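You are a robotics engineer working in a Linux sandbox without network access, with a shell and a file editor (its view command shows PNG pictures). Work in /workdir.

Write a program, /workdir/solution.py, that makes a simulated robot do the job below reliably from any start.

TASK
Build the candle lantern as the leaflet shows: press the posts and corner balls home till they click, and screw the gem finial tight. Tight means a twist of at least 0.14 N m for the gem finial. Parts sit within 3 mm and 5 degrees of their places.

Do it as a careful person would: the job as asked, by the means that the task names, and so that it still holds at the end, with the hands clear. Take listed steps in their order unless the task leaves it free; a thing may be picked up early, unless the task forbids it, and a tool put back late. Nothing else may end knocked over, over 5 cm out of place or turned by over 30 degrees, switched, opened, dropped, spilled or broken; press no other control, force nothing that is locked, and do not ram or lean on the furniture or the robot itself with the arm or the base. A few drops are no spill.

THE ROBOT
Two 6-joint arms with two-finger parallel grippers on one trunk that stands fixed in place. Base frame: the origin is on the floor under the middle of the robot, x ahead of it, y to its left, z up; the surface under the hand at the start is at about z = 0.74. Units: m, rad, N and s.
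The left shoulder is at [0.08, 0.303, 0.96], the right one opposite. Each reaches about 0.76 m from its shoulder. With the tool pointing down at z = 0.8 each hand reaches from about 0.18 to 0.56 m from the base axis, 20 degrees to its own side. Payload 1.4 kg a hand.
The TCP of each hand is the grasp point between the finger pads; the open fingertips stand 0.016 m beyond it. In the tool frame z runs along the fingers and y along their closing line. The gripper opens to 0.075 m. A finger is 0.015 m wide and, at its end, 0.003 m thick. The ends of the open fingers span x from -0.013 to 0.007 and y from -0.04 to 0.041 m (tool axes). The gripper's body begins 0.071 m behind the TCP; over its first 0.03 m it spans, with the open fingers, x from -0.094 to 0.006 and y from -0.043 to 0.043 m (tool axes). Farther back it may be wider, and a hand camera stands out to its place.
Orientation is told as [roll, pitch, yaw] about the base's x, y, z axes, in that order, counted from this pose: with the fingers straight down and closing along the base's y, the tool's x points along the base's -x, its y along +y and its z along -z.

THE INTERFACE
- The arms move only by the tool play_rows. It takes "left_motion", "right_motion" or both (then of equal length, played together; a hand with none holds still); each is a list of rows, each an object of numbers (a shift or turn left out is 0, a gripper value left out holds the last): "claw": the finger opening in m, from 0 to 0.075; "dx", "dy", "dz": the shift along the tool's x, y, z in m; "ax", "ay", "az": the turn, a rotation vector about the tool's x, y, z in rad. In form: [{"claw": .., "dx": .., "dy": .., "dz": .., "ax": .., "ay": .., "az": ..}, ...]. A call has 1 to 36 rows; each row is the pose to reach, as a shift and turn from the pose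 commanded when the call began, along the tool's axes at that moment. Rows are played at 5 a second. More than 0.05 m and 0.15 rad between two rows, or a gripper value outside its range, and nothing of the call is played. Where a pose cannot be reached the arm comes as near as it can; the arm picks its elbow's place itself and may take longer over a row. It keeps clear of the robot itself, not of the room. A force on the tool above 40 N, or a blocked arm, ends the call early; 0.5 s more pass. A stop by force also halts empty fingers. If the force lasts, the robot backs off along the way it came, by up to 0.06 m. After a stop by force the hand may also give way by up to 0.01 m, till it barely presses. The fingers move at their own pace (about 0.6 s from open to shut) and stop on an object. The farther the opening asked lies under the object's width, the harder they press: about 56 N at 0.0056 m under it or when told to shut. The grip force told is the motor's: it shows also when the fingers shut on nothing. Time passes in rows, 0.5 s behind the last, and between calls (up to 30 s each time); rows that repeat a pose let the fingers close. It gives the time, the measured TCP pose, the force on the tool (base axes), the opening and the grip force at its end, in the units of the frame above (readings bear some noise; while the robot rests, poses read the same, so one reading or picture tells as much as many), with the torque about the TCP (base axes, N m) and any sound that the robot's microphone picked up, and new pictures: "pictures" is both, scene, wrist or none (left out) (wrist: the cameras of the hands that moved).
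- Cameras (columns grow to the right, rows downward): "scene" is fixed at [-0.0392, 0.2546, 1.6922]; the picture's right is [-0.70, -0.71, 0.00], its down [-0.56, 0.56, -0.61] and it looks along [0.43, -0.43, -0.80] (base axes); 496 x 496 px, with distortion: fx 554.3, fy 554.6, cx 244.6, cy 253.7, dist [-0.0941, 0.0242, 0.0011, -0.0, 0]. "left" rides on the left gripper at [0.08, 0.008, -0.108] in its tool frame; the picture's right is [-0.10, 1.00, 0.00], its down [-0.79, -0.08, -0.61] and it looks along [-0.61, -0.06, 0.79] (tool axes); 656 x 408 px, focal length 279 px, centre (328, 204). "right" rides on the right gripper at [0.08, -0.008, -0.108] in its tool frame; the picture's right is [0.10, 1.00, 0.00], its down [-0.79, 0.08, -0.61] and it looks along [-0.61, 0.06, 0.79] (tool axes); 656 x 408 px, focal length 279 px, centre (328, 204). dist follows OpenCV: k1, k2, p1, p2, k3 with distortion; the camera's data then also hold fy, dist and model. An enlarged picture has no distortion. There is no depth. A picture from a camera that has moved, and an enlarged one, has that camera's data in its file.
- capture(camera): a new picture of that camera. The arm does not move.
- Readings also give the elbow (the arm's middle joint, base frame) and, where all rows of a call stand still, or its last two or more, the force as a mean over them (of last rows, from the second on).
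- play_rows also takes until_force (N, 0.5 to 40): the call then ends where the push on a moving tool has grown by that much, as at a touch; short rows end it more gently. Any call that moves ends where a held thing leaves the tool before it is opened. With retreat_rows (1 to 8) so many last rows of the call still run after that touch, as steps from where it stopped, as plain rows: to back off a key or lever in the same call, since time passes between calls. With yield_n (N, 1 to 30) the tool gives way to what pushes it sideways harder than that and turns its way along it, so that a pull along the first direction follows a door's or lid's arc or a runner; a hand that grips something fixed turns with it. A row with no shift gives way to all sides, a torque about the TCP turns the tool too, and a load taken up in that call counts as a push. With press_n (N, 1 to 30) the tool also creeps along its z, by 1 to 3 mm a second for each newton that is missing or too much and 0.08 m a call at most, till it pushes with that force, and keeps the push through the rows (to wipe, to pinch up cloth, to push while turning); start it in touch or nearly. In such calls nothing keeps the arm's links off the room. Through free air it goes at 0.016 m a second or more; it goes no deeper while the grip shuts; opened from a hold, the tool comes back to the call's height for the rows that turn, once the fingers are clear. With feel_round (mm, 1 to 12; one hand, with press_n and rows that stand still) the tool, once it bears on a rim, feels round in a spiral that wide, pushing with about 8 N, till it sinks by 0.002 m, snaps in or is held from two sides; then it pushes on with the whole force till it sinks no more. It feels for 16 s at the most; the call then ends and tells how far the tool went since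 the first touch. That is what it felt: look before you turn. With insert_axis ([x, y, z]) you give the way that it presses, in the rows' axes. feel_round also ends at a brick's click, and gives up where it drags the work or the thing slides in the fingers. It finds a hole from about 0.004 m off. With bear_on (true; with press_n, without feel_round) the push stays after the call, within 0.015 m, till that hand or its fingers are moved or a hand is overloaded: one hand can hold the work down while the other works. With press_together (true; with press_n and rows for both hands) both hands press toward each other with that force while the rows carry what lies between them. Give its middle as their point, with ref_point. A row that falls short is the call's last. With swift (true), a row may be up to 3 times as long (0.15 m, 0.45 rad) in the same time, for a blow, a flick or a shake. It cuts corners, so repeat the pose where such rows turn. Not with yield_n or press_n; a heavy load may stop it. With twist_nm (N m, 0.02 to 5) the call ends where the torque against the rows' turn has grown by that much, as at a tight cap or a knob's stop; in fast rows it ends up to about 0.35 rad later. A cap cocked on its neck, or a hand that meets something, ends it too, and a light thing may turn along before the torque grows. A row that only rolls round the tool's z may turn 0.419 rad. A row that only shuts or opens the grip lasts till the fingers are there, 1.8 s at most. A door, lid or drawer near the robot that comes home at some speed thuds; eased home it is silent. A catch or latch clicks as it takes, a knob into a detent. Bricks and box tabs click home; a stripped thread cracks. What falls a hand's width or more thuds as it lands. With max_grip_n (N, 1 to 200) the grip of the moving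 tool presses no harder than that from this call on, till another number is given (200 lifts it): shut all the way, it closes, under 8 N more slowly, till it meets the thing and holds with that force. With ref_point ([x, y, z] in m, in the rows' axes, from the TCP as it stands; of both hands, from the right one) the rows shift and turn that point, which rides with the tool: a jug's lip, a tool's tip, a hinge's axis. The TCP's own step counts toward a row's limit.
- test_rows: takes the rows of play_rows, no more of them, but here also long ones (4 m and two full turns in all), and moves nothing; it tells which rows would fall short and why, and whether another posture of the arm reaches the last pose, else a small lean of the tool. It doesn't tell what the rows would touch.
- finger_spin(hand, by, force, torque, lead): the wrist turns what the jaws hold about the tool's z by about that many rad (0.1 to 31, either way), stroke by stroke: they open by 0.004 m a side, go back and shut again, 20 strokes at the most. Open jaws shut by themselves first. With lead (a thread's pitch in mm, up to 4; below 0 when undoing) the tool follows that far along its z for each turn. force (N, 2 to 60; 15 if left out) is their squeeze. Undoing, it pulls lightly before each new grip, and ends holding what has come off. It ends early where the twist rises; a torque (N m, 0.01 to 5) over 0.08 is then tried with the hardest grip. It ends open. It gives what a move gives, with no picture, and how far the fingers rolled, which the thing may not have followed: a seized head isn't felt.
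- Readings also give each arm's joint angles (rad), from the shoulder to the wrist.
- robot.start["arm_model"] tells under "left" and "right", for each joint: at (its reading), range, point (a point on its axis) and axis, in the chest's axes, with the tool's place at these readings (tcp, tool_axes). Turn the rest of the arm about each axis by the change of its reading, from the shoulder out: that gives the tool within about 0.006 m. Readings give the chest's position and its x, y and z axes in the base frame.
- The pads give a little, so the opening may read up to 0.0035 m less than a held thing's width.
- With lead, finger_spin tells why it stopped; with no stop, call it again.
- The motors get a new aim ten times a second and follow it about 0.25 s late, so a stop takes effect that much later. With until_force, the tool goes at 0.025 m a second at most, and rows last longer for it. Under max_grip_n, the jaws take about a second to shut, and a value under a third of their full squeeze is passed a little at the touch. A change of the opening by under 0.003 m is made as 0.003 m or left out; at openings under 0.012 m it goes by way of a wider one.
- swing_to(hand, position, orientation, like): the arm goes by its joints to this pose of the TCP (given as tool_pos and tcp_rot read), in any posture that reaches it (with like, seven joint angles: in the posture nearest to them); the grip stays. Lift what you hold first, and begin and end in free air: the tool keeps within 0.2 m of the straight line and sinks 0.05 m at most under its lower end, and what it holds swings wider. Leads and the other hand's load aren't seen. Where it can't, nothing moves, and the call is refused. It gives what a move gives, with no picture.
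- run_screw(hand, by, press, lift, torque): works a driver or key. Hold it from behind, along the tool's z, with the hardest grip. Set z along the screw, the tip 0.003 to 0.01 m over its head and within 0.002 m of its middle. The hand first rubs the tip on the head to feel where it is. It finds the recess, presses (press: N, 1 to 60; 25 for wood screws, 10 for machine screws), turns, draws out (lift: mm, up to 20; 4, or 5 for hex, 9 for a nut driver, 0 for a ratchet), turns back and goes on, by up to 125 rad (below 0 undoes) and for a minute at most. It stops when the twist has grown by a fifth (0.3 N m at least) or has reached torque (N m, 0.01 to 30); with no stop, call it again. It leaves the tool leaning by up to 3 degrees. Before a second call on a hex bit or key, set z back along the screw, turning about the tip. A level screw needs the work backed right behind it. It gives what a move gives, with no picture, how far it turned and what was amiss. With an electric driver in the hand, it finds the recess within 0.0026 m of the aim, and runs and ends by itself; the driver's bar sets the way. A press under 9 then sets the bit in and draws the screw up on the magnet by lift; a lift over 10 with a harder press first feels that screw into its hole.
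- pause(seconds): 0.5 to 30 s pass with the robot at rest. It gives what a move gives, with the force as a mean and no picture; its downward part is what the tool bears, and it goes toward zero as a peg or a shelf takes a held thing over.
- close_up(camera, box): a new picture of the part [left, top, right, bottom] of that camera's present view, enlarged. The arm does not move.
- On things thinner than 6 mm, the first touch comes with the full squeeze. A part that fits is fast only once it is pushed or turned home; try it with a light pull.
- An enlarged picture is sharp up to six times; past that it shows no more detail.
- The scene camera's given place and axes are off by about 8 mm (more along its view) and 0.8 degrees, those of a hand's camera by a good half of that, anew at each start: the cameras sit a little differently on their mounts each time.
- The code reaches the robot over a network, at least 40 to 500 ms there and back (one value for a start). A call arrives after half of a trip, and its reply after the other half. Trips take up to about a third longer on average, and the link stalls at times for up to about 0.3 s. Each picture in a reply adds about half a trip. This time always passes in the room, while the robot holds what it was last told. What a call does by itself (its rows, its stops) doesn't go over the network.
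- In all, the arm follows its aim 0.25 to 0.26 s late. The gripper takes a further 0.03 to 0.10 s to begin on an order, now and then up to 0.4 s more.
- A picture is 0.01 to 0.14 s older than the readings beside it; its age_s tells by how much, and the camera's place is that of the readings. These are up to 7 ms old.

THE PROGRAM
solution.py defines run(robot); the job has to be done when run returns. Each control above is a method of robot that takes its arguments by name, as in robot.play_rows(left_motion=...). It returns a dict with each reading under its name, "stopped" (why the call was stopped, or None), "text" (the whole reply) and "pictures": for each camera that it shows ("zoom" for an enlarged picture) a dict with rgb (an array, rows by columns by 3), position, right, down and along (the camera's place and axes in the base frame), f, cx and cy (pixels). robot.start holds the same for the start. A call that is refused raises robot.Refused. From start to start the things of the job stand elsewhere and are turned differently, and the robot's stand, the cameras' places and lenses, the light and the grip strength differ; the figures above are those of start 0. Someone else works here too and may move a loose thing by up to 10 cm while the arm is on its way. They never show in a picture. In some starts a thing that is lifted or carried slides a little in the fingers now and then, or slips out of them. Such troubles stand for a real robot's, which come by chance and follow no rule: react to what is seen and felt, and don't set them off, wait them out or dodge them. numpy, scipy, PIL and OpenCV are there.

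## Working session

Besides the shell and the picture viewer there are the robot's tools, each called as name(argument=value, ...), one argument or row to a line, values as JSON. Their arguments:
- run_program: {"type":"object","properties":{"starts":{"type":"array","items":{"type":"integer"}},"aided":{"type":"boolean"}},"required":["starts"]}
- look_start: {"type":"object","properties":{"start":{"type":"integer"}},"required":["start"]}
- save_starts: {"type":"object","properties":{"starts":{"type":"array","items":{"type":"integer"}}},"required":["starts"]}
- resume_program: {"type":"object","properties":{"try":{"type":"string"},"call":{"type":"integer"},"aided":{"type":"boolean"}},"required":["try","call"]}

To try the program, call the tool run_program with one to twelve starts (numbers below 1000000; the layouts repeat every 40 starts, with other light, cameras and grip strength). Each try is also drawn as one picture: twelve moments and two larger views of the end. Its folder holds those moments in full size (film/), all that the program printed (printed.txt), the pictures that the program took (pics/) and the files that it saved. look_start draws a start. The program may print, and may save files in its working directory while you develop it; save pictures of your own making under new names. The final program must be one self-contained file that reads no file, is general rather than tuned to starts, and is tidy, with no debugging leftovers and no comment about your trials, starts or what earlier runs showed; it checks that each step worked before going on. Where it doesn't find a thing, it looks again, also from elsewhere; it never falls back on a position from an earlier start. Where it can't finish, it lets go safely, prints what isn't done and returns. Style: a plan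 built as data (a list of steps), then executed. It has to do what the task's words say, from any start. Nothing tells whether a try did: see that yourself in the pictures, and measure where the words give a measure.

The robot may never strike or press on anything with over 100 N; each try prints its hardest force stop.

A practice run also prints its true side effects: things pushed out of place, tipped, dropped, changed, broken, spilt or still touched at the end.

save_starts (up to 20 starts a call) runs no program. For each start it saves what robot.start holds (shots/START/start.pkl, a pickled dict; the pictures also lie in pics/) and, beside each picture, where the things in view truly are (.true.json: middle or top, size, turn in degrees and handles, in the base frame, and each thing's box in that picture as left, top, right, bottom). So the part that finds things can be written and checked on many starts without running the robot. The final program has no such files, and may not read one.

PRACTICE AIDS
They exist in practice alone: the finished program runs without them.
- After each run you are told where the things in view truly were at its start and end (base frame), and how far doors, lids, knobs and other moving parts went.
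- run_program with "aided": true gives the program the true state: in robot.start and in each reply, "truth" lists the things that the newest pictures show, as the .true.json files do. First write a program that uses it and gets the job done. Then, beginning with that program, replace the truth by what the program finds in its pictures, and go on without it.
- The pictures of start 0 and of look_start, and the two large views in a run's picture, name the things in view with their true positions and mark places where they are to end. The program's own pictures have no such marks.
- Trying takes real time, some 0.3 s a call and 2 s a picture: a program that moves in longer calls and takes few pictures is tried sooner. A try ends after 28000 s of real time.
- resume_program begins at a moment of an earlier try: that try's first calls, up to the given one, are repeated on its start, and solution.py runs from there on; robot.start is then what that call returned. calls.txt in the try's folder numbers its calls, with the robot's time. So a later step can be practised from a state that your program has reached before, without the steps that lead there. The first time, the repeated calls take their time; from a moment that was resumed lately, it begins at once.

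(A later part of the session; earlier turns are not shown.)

View /workdir/tmp/a.png

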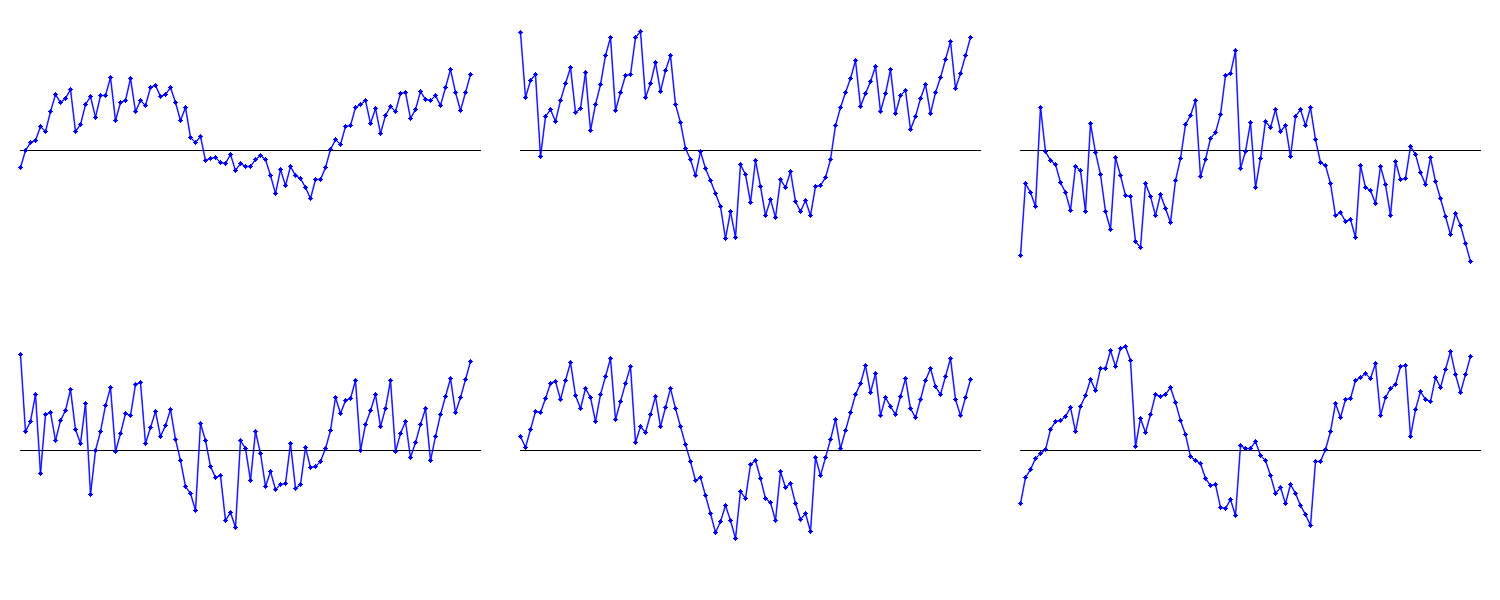

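```bash
cd /workdir; wc -l src/*.py dev/*.py; cat dev/build.sh; cat dev/m2.py
```

```text
    89 src/a_geom.py
   138 src/b_shape.py
   183 src/c_parts.py
   303 src/d_vision.py
    79 src/e_kin.py
   103 src/f_belief.py
   194 src/g_arm.py
   140 src/h_room.py
   244 src/i_station.py
   100 src/j_grasps.py
   320 src/k_skills.py
    31 src/l_plan.py
    20 dev/e1.py
    24 dev/e10.py
     7 dev/e11.py
    20 dev/e2.py
    31 dev/e3.py
    33 dev/e4.py
    22 dev/e5.py
    11 dev/e6.py
    18 dev/e7.py
    19 dev/e8.py
    12 dev/e9.py
    55 dev/ex2.py
    95 dev/exlib.py
    92 dev/geo0.py
    73 dev/hook.py
    11 dev/lay.py
     7 dev/load.py
     8 dev/m1.py
    23 dev/m2.py
    11 dev/off.py
    10 dev/ov.py
    20 dev/plat.py
    27 dev/plat2.py
    26 dev/shapefit.py
    14 dev/t1.py
    19 dev/t10.py
    15 dev/t11.py
    31 dev/t12.py
    15 dev/t13.py
    28 dev/t14.py
     9 dev/t15.py
    21 dev/t16.py
     6 dev/t17.py
    18 dev/t18.py
    17 dev/t19.py
    11 dev/t2.py
    16 dev/t3.py
    15 dev/t4.py
    34 dev/t5.py
     8 dev/t6.py
    13 dev/t7.py
     6 dev/t8.py
    57 dev/t9.py
     9 dev/truth.py
    12 dev/u1.py
    19 dev/u2.py
    16 dev/u3.py
    11 dev/u4.py
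    12 dev/u5.py
  3031 total
#!/bin/bash
# build.sh [dev-main]: solution.py from the modules (+ hook and a dev main)
cd /workdir
if [ -n "$1" ]; then cat src/*.py dev/hook.py dev/$1.py > solution.py; else cat src/*.py > solution.py; fi
python -c "import solution" && wc -l solution.py; rm -rf __pycache__
RESUME=None;UPTO=99
def run(robot):
    spy=Spy(robot)
    try:
        if RESUME:
            S=restore(spy,RESUME)
        else:
            S=Builder(spy);S.done=0
            for arm in S.arms:
                arm.grip(14*MM);S.look(arm,[arm])
            S.search(list(S.bodies.values()));report(S)
        while S.done<min(UPTO,len(PLAN)):
            step=PLAN[S.done];checkpoint(S,step.name)
            for k in range(10):
                try:
                    if S.missing():S.search(S.missing(),S.last_seen)
                    if step.skill(S,step):break
                except Trouble as e:log('TROUBLE',e);print(step.name,':',str(e)[:90])
            else:break
            S.done+=1
        checkpoint(S,'end')
    except Exception:log(traceback.format_exc());print(traceback.format_exc()[-600:])
    report(S);print('calls',STATE['n'],'done',S.done)
```

```bash
cd /workdir; cat src/a_geom.py src/b_shape.py src/c_parts.py
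```

```text
import collections
import functools
import itertools
import math

import cv2
import numpy as np
from scipy.linalg import block_diag
from scipy.sparse.csgraph import dijkstra
from scipy.spatial import ConvexHull
from scipy.spatial.transform import Rotation

# ---------------------------------------------------------------------------
# Poses
# ---------------------------------------------------------------------------

MM = 0.001
DEG = math.pi / 180
UP = np.array([0.0, 0.0, 1.0])
FINGERS_DOWN = np.diag([-1.0, 1.0, -1.0])


def unit(v):
    v = np.asarray(v, float)
    return v / np.maximum(np.linalg.norm(v, axis=-1, keepdims=True), 1e-12)


def turn(vector):
    return cv2.Rodrigues(np.asarray(vector, float))[0]


def turn_of(R):
    return Rotation.from_matrix(R).as_rotvec()


def pose(p=(0, 0, 0), R=None):
    T = np.eye(4)
    T[:3, 3] = p
    if R is not None:
        T[:3, :3] = R
    return T


def yawed(angle):
    return pose(R=turn(UP * angle))


def inv(T):
    return pose(-T[:3, :3].T @ T[:3, 3], T[:3, :3].T)


def moved(T, points):
    return np.asarray(points, float) @ T[:3, :3].T + T[:3, 3]


def raised(T, height):
    return pose(UP * height) @ T


def nudged(T, step):
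    """T shifted by step[:3] and turned by step[3:] about its own origin, in the outer axes."""
    return pose(T[:3, 3] + step[:3], turn(step[3:]) @ T[:3, :3])


def gap(A, B):
    """The step that nudges B onto A."""
    return np.r_[A[:3, 3] - B[:3, 3], turn_of(A[:3, :3] @ B[:3, :3].T)]


def cross_matrix(v):
    return np.array([[0, -v[2], v[1]], [v[2], 0, -v[0]], [-v[1], v[0], 0]])


def yaw_of(T):
    return math.atan2(T[1, 0] - T[0, 1], T[0, 0] + T[1, 1])


def tilt_of(T):
    return math.acos(np.clip(T[2, 2], -1, 1))


def tool_pose(p, yaw=0.0, tilt=0.0, lean=0.0):
    """Fingers down, then leant about the finger width, tilted away from the camera, and yawed."""
    return pose(p, turn([0, 0, yaw]) @ turn([0, -tilt, 0]) @ turn([lean, 0, 0]) @ FINGERS_DOWN)


def spread(shift, angle):
    """A pose covariance from standard deviations."""
    return np.diag(np.r_[np.broadcast_to(shift, 3), np.broadcast_to(angle, 3)] ** 2)


# ---------------------------------------------------------------------------
# Shapes: edges for the cameras, convex solids for occlusion and clearance
# ---------------------------------------------------------------------------

def hull_planes(corners):
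    planes = ConvexHull(corners).equations
    return planes[np.unique(np.round(planes, 5), axis=0, return_index=True)[1]]


def box_corners(x, y, z):
    return np.array(list(itertools.product(x, y, z)), float)


class Shape:
    """Built from profiles given in mm as (half width, height, weight of that rim), bottom to top
    along the outside; a rim of weight 0 is not looked for."""

    def __init__(self, spacing=2.0):
        self.spacing = spacing
        self.marks = np.zeros((0, 14))
        self.cones, self.spheres, self.solids, self.corners = [], [], [], []

    def line(self, a, b, normal_a, normal_b, weight=1.0, dark=0):
        """dark: +1 if the side of normal_b looks darker than that of normal_a, -1 if lighter."""
        a, b = np.array(a, float), np.array(b, float)
        length = np.linalg.norm(b - a)
        count = max(1, round(length / self.spacing))
        share = weight * min(1.0, length / count / self.spacing)
        tangent = unit(b - a)
        if np.dot(np.cross(normal_a, normal_b), tangent) < 0:
            tangent = -tangent
        rest = np.r_[tangent, unit(normal_a), unit(normal_b), share, dark]
        if weight > 0:
            at = a + np.outer((np.arange(count) + 0.5) / count, b - a)
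            self.marks = np.vstack([self.marks, np.c_[at * MM, np.tile(rest, (count, 1))]])
        return self

    def lathe(self, profile, sides=0, at=(0, 0), ribs=1.0, stretch=(1, 1), dark=0, phase=0.5):
        """A body of revolution (sides=0) or a prism with that many sides."""
        count = sides or max(12, round(2 * math.pi * max(p[0] for p in profile) / self.spacing))
        angles = (np.arange(count + 1) + phase) * 2 * math.pi / count
        ring = np.c_[np.cos(angles), np.sin(angles)]
        faces = unit(ring[1:] + ring[:-1])
        ring = ring / math.cos(math.pi / count) * stretch
        slopes = [unit([q[1] - p[1], p[0] - q[0]]) for p, q in zip(profile, profile[1:])]

        def corner(level, k):
            return np.r_[at + ring[k] * profile[level][0], profile[level][1]]

        def normal(level, k):
            return np.r_[faces[k % count] * slopes[level][0], slopes[level][1]]

        for level, k in itertools.product(range(1, len(profile) - 1), range(count)):
            self.line(corner(level, k), corner(level, k + 1), normal(level - 1, k), normal(level, k),
                      profile[level][2], dark)
        for level, (p, q) in enumerate(zip(profile, profile[1:])):
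            if p[1] == q[1] or not ribs:
                continue
            if sides:
                for k in range(count):
                    self.line(corner(level, k), corner(level + 1, k), normal(level, k - 1), normal(level, k), ribs)
            elif q[1] > p[1]:
                self.cones.append((np.array(at) * MM, np.array([p[:2], q[:2]]) * MM, ribs))
        return self

    def solid(self, corners):
        corners = np.array(corners, float) * MM
        self.solids.append(hull_planes(corners))
        self.corners.append(corners)
        return self

    def block(self, profile, sides=12, at=(0, 0), phase=0.5):
        angles = (np.arange(sides) + phase) * 2 * math.pi / sides
        ring = np.c_[np.cos(angles), np.sin(angles)] / (math.cos(math.pi / sides) if sides < 12 else 1)
        return self.solid([np.r_[at + r * point, z] for r, z in profile for point in ring])

    def box(self, x, y, z, top=1.0, foot=0.2, ribs=0.3):
        profile = [(0, z[0], 0), (1, z[0], foot), (1, z[1], top), (0, z[1], 0)]
        self.lathe(profile, 4, (np.mean(x), np.mean(y)), ribs, (np.ptp(x) / 2, np.ptp(y) / 2))
        return self.solid(box_corners(x, y, z))

    def add(self, other, T):
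        marks = other.marks.copy()
        marks[:, :12] = (marks[:, :12].reshape(-1, 3) @ T[:3, :3].T).reshape(-1, 12)
        marks[:, :3] += T[:3, 3]
        self.marks = np.vstack([self.marks, marks * np.r_[np.ones(12), other.spacing / self.spacing, 1]])
        for corners in other.corners:
            self.solid(moved(T, corners) / MM)
        return self

    def edges(self, eye):
        """Points, tangents, weights and dark sides of the edges turned towards an eye (own frame)."""
        m = self.marks
        sight = unit(eye - m[:, :3])
        facing_a, facing_b = (m[:, 6:9] * sight).sum(1), (m[:, 9:12] * sight).sum(1)
        keep = np.maximum(facing_a, facing_b) > 0.02
        sliver = (np.minimum(facing_a, facing_b) > 0) & (np.minimum(facing_a, facing_b) < 0.08)
        found = [np.c_[m[:, :6], m[:, 12] * np.where(sliver, 0.3, 1), m[:, 13]][keep]]
        for at, ((r0, z0), (r1, z1)), weight in self.cones:
            out, up = unit([z1 - z0, r0 - r1])
            flat = eye[:2] - at
            cosine = (out * r0 - up * (eye[2] - z0)) / (out * np.linalg.norm(flat) + 1e-12)
            if abs(cosine) < 0.95:
                count = max(1, round((z1 - z0) / MM / self.spacing))
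                for side in (1, -1):
                    angle = math.atan2(flat[1], flat[0]) + side * math.acos(cosine)
                    way = np.array([math.cos(angle), math.sin(angle)])
                    a, b = np.r_[at + r0 * way, z0], np.r_[at + r1 * way, z1]
                    points = a + np.outer((np.arange(count) + 0.5) / count, b - a)
                    found.append(np.c_[points, np.tile(np.r_[unit(b - a), weight, 0], (count, 1))])
        for radius, cut in self.spheres:
            distance = np.linalg.norm(eye)
            a = unit(np.cross(eye, np.eye(3)[np.argmin(np.abs(eye))]))
            b = np.cross(eye / distance, a)
            angles = np.linspace(0, 2 * math.pi, 72, endpoint=False)[:, None]
            rim = np.cos(angles) * a + np.sin(angles) * b
            points = eye * (radius / distance) ** 2 + rim * radius * math.sqrt(1 - (radius / distance) ** 2)
            found.append(np.c_[points, np.cross(eye / distance, rim), np.ones(72), np.zeros(72)][points[:, 2] > cut])
        found = np.vstack(found)
        return found[:, :3], found[:, 3:6], found[:, 6], found[:, 7]

    def hides(self, eye, points, margin=-0.25 * MM):
        """Which points lie behind or inside the solids, grown by the margin (own frame)."""
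        hidden = np.zeros(len(points), bool)
        for planes in self.solids:
            at_eye = planes[:, :3] @ eye + planes[:, 3] - margin
            at_point = points @ planes[:, :3].T + planes[:, 3] - margin
            crossing = at_eye / np.where(at_eye == at_point, 1e-12, at_eye - at_point)
            enter = np.where((at_eye > 0) & (at_point <= 0), crossing, 0).max(1)
            leave = np.where((at_eye <= 0) & (at_point > 0), crossing, 1).min(1)
            hidden |= (enter < leave) & ~((at_eye > 0) & (at_point > 0)).any(1)
        return hidden

    def distance(self, points):
        """A lower bound of each point's distance to the solids, negative inside (own frame)."""
        return np.min([(points @ planes[:, :3].T + planes[:, 3]).max(1) for planes in self.solids], axis=0)


# ---------------------------------------------------------------------------
# The kit (mm; each part's z is up as it sits in the lantern)
# ---------------------------------------------------------------------------

TABLE = 0.74
MAT = 8 * MM
CORNERS = np.array([(1, 1), (-1, 1), (-1, -1), (1, -1)])
QUARTERS = [turn(UP * k * math.pi / 2) for k in range(4)]
RACK_PLACES = (-102, -34, 34, 102)
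X, Y, Z = np.eye(3)


def plinth_shape():
    s = Shape().lathe([(0, 1, 0), (70, 1, 0.2), (70, 5, 0.5), (66, 5, 0), (66, 21, 1), (0, 21, 0)], 4, ribs=0.5)
    s.lathe([(66, 21, 0), (31.7, 21, 0.2), (31.7, 26, 0.6), (27.1, 26, 0.6), (27.1, 21, 0)], ribs=0)
    for corner in CORNERS:
        s.lathe([(9, 21, 0), (5.25, 21, 2), (5.25, 10, 0)], 4, 50 * corner, ribs=0, dark=1)
    return s.block([(66, 0), (66, 21)], 4).block([(70, 0), (70, 5)], 4).block([(31.7, 21), (31.7, 26)])


def cup_shape():
    s = Shape().lathe([(0, 0, 0), (26, 0, 0.7), (26, 24, 1), (21.1, 24, 1), (19.6, 22.5, 0)])
    return s.block([(26, 0), (26, 24)])


def candle_shape():
    s = Shape().lathe([(0, 0, 0), (19, 0, 1), (19, 45.5, 0), (18.4, 46.5, 1), (0, 46.5, 0)])
    s.lathe([(2, 47, 0), (4.5, 52, 0), (0.7, 67, 0)])
    return s.block([(19, 0), (19, 46)]).block([(3.5, 46), (0.5, 67)], 4)


def post_shape():
    s = Shape()
    for R in QUARTERS:
        s.line(R @ (9, 9, 0), R @ (9, 9, 98), R @ X, R @ Y)
        for out, side in (R.T[:2], R.T[1::-1]):
            foot, flare, mouth = 9 * out + 2 * side, 9 * out + 2 * side + 94 * Z, 9 * out + 4 * side + 98 * Z
            s.line(foot, flare, out, -side, 0.7).line(flare, mouth, out, Z / 2 - side)
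            s.line(mouth, 9 * (out + side) + 98 * Z, out, Z, 2).line(mouth, 4 * (out + side) + 98 * Z, Z, Z / 2 - side, 2)
            s.line(foot, 9 * (out + side), out, -Z, 2)
        s.solid(np.vstack([box_corners((2, 9), (2, 9), (0, 94)), box_corners((4, 9), (4, 9), (98,))]) @ R.T)
    s.lathe([(9, 98, 0), (3.7, 98, 1), (3.7, 103, 0), (2.2, 105, 1), (0, 105, 0)]).block([(3.7, 98), (3.7, 103), (2.2, 105)])
    s.lathe([(0, -12, 0), (3.5, -12, 1), (5, -10, 1), (5, 0, 0)], 4)
    return s.block([(3.5, -12), (5, -10), (5, 0)], 4).block([(4, 0), (4, 98)], 4)


def pane_shape():
    s = Shape(3).box((-44, 44), (-1.5, 1.5), (0, 98), 1, 1, 1)
    window = np.array([(-36, 0, 8), (36, 0, 8), (36, 0, 90), (-36, 0, 90)])
    for face, (a, b) in itertools.product((Y, -Y), zip(window, np.roll(window, -1, 0))):
        s.line(a + 1.5 * face, b + 1.5 * face, face, face + 0.01 * (49 * Z - (a + b) / 2), 0.5)
    return s


def frame_shape():
    s = Shape().lathe([(37, 14, 0), (37, 0, 0.3), (64, 0, 0.5), (64, 14, 1), (37, 14, 1), (37, 0, 0)], 4, ribs=0.5)
    for corner, R in zip(CORNERS, QUARTERS):
        s.lathe([(9, 14, 0), (2.9, 14, 1), (2.9, 20.6, 0), (2, 21.7, 1), (0, 21.7, 0)], 0, 53 * corner)
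        s.solid(box_corners((37, 64), (-64, 64), (0, 14)) @ R.T).block([(2.9, 14), (2.9, 21.7)], 4, 53 * corner)
    return s


def ball_shape():
    s = Shape(1).lathe([(3.2, 0, 0), (3.2, -7, 0.5), (4.2, -8, 1), (8.26, -8, 1), (11.5, -2, 0)], ribs=0)
    s.spheres.append((11.5 * MM, -8 * MM))
    return s.block([(8.26, -8), (11, -3), (11, 3), (8, 8), (3, 11)])


def roof_shape():
    s = Shape().lathe([(0, 0, 0), (40, 0, 1), (15, 18, 0.7), (15, 34, 1), (0, 34, 0)], 4)
    s.lathe([(9, 34, 0), (2.4, 34, 1), (2.4, 42, 0), (1.8, 43, 0.5), (0, 43, 0)]).block([(2.2, 34), (2.2, 43)], 4)
    return s.block([(40, 0), (15, 18)], 4).block([(15, 18), (15, 34)], 4).block([(36, -10), (36, 0)], 4)


def finial_shape():
    profile = [(7.8, 0), (13, 5), (13, 16), (7.5, 24)]
    s = Shape(1.5).lathe([(0, 0, 0)] + [(*p, 1) for p in profile] + [(0, 24, 0)], 8)
    return s.lathe([(2.6, 3, 0), (2.6, 0, 2), (7, 0, 0)], ribs=0, dark=-1).block(profile, 8)


def rack_shape():
    """The tray of the walls; its origin is on the table, in the middle of the row of posts."""
    s = Shape(6).box((-143, 150), (-30, 188), (0, 8), ribs=0).box((150, 156), (-30, 188), (0, 32), 0.3, 0, 0.3)
    s.box((-120, 120), (-15.5, 15.5), (8, 22), 0.7)
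    for x, side in itertools.product(RACK_PLACES, (1, -1)):
        s.box((x + 2 * side, x + 8 * side)[::side], (76, 164), (8, 20), 0.3, 0.1)
    return s


def tray_shape():
    return Shape(6).box((-145, 145), (-128.5, 128.5), (0, 8), ribs=0).box((145, 151), (-128.5, 128.5), (0, 32), 0.3, 0, 0.3)


# A finger's sections: z, the x of its back edge, and the y of its inner and outer face.
FINGER = np.array([(16, -6.5, 0, 2.8), (-11, -30, 0.8, 7.6), (-25, -53, 1.7, 13.5), (-35, -95, 2.4, 17.6),
                   (-50, -95, 3, 24)])
FINGER_FRONT = 5.6


@functools.lru_cache(maxsize=None)
def hand_shape(opening):
    """The gripper at an opening in whole tenths of a mm; its edges are those that its own camera sees."""
    s = Shape()
    for side in (1, -1):
        def at(x, y, z):
            return x, side * (y + opening / 20), z
        for a, b, other, weight in (((0, 16), (2.8, 16), Z, 3), ((2.8, 16), (7.6, -11), side * Y, 1),
                                    ((7.6, -11), (19.7, -40), side * Y, 1), ((0, 16), (0.8, -11), -side * Y, 0.3),
                                    ((0.8, -11), (2.7, -40), -side * Y, 0.3)):
            s.line(at(FINGER_FRONT, *a), at(FINGER_FRONT, *b), X, other, weight)
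        s.line(at(-6.5, 0, 16), at(-30.3, 0.7, -12), -side * Y, Z - X).line(at(-6.5, 0, 16), at(FINGER_FRONT, 0, 16), -side * Y, Z)
        for pair in zip(FINGER, FINGER[1:]):
            s.solid([at(x, y, z) for z, back, *faces in pair for x in (back, FINGER_FRONT) for y in faces])
    half = max(46, opening / 20 + 24)
    s.solid(box_corners((-97, 8), (-half, half), (-85, -50))).solid(box_corners((-97, -10), (-33, 33), (-200, -85)))
    return s


@functools.lru_cache(maxsize=None)
def hand_hull(opening):
    """The gripper with its camera, at an opening in whole mm."""
    s = Shape().add(hand_shape(10 * opening), np.eye(4))
    return s.solid(box_corners((64, 104), (-22, 22), (-134, -92))).solid(box_corners((-10, 70), (-10, 10), (-140, -110)))


# Colours as ranges of warmth, (red - blue) / (red + blue), and of brightness relative to the table.
TEAL, GOLD, SLATE = (-1, -0.25, 0.15, 9), (0.36, 1, 0.2, 9), (-0.3, 0.04, 0.2, 0.95)
PALE, GREY = (-0.12, 0.16, 0.66, 9), (-0.15, 0.15, 0.3, 9)


class Kind:
    """spins: how many turns about z look the same (0: round). rests: the tilt, height and roll of each way that it
    can lie. It is gripped along its y, where it is width thick, at one of the pinches (x, y, z, cost), with the
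    fingertips reaching depth beyond. entry: how far above its seat it comes clear."""

    def __init__(self, shape, spins, tint, rests=((0, 0),), width=0, pinches=(), depth=0, entry=0, leans=(0,),
                 twists=(0,), core=None):
        self.shape, self.spins, self.tint, self.width, self.entry = shape, spins, tint, width * MM, entry * MM
        self.rests = [pose(UP * height * MM, turn(Y * tilt * DEG) @ turn(UP * sum(roll) * DEG))
                      for tilt, height, *roll in rests]
        self.corners = np.vstack(shape.corners)
        self.middle = (self.corners.min(0) + self.corners.max(0)) / 2
        self.radius = np.linalg.norm(self.corners - self.middle, axis=1).max()
        inside = np.random.default_rng(0).uniform(self.corners.min(0), self.corners.max(0), (2000, 3))
        self.core = inside[shape.distance(inside) < -MM][:30] if core is None else np.array(core) * MM
        self.turns = np.array([yawed(a) for a in np.linspace(0, 2 * math.pi, spins or 24, endpoint=False)])
        self.pad = np.array([-1, 0, FINGER[0, 0] - depth]) * MM
        self.top = max((pinch[2] * MM for pinch in pinches), default=0) + self.pad[2]
        ways = list(itertools.product(pinches, twists, np.arange(-180, 180, 12), leans))
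        self.grasps = np.array([tool_pose(np.array(pinch[:3]) * MM, *np.radians(angles)) @ pose(-self.pad)
                                for pinch, *angles in ways])
        self.awkward = np.array([pinch[3] + (lean / 20) ** 2 for pinch, _, _, lean in ways])

    def yaws(self, rest, step):
        """The turns about the vertical that are worth telling apart when it lies in this way."""
        upright = abs(rest[2, 2]) > 0.99
        span = {0: 0, 1: 40 * DEG}.get(self.spins, 2 * math.pi / max(self.spins, 1)) if upright else 2 * math.pi
        count = max(1, math.ceil(span / step))
        return (np.arange(count) - count // 2) * span / count


PANE_BORDER = [(x, 0, z) for x in range(-40, 41, 10) for z in (54, 74, 94) if abs(x) == 40 or z == 94]
PANE_PINCHES = [(0, 0, 86, 1), (-14, 0, 76, 0), (14, 0, 76, 0), (-26, 0, 86, 2), (26, 0, 86, 2)]
PLINTH = Kind(plinth_shape(), 4, PALE, ((0, 0),), 63.4, [(0, 0, 24, 0)], 2, 0, twists=(0, 30, 60))
CUP = Kind(cup_shape(), 0, GOLD, ((0, 0), (180, 24), (90, 26)), 52, [(0, 0, 16, 0)], 9, 5)
CANDLE = Kind(candle_shape(), 0, PALE, ((0, 0), (90, 19)), 38, [(0, 0, 33, 0), (0, 0, 14, 0.5)], 9, 21)
POST = Kind(post_shape(), 4, GREY, ((90, 9),), 18, [(0, 0, 76, 0), (0, 0, 87, 1), (0, 0, 45, 3)], 8, 12)
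MIRROR, PANE = (Kind(pane_shape(), 2, tint, ((90, 1.5, 90),), 3, PANE_PINCHES, 10, 98, core=PANE_BORDER)
                for tint in (GOLD, GREY))
FRAME = Kind(frame_shape(), 4, PALE, ((0, 0),), 27, [(0, y, z, z / 2 - 4) for y in (50.5, -50.5) for z in (8, 10)], 5, 7)
BALL = Kind(ball_shape(), 0, GREY, ((0, 9),), 23, [(0, 0, 0, 0)], 4.5, 8, (0, -20, 20))
ROOF = Kind(roof_shape(), 4, (-0.12, 0.16, 0.45, 9), ((0, 10),), 30, [(0, 0, 27, 0)], 6, 11)
FINIAL = Kind(finial_shape(), 8, TEAL, ((0, 0), (180, 24), (90, 13), (124.5, 19.8), (46, 5.6)), 26, [(0, 0, 11, 0)], 6, 9)

POST_HOLES = [pose((x * MM, 0, 22 * MM)) for x in RACK_PLACES]
PANE_SLOTS = [pose((x * MM, 120 * MM, MAT), QUARTERS[1]) for x in RACK_PLACES]
TRAY = Kind(tray_shape(), 1, SLATE)
RACK = Kind(rack_shape(), 1, SLATE, core=list(itertools.product(range(-130, 131, 30), (-24, 30, 55, 178), (8,))))
FULL_RACK = Kind(functools.reduce(lambda shape, hole: shape.add(POST.shape, hole), POST_HOLES, rack_shape()), 1, SLATE,
                 core=RACK.core / MM)
FLAT = (PLINTH, TRAY, RACK, FULL_RACK)
```

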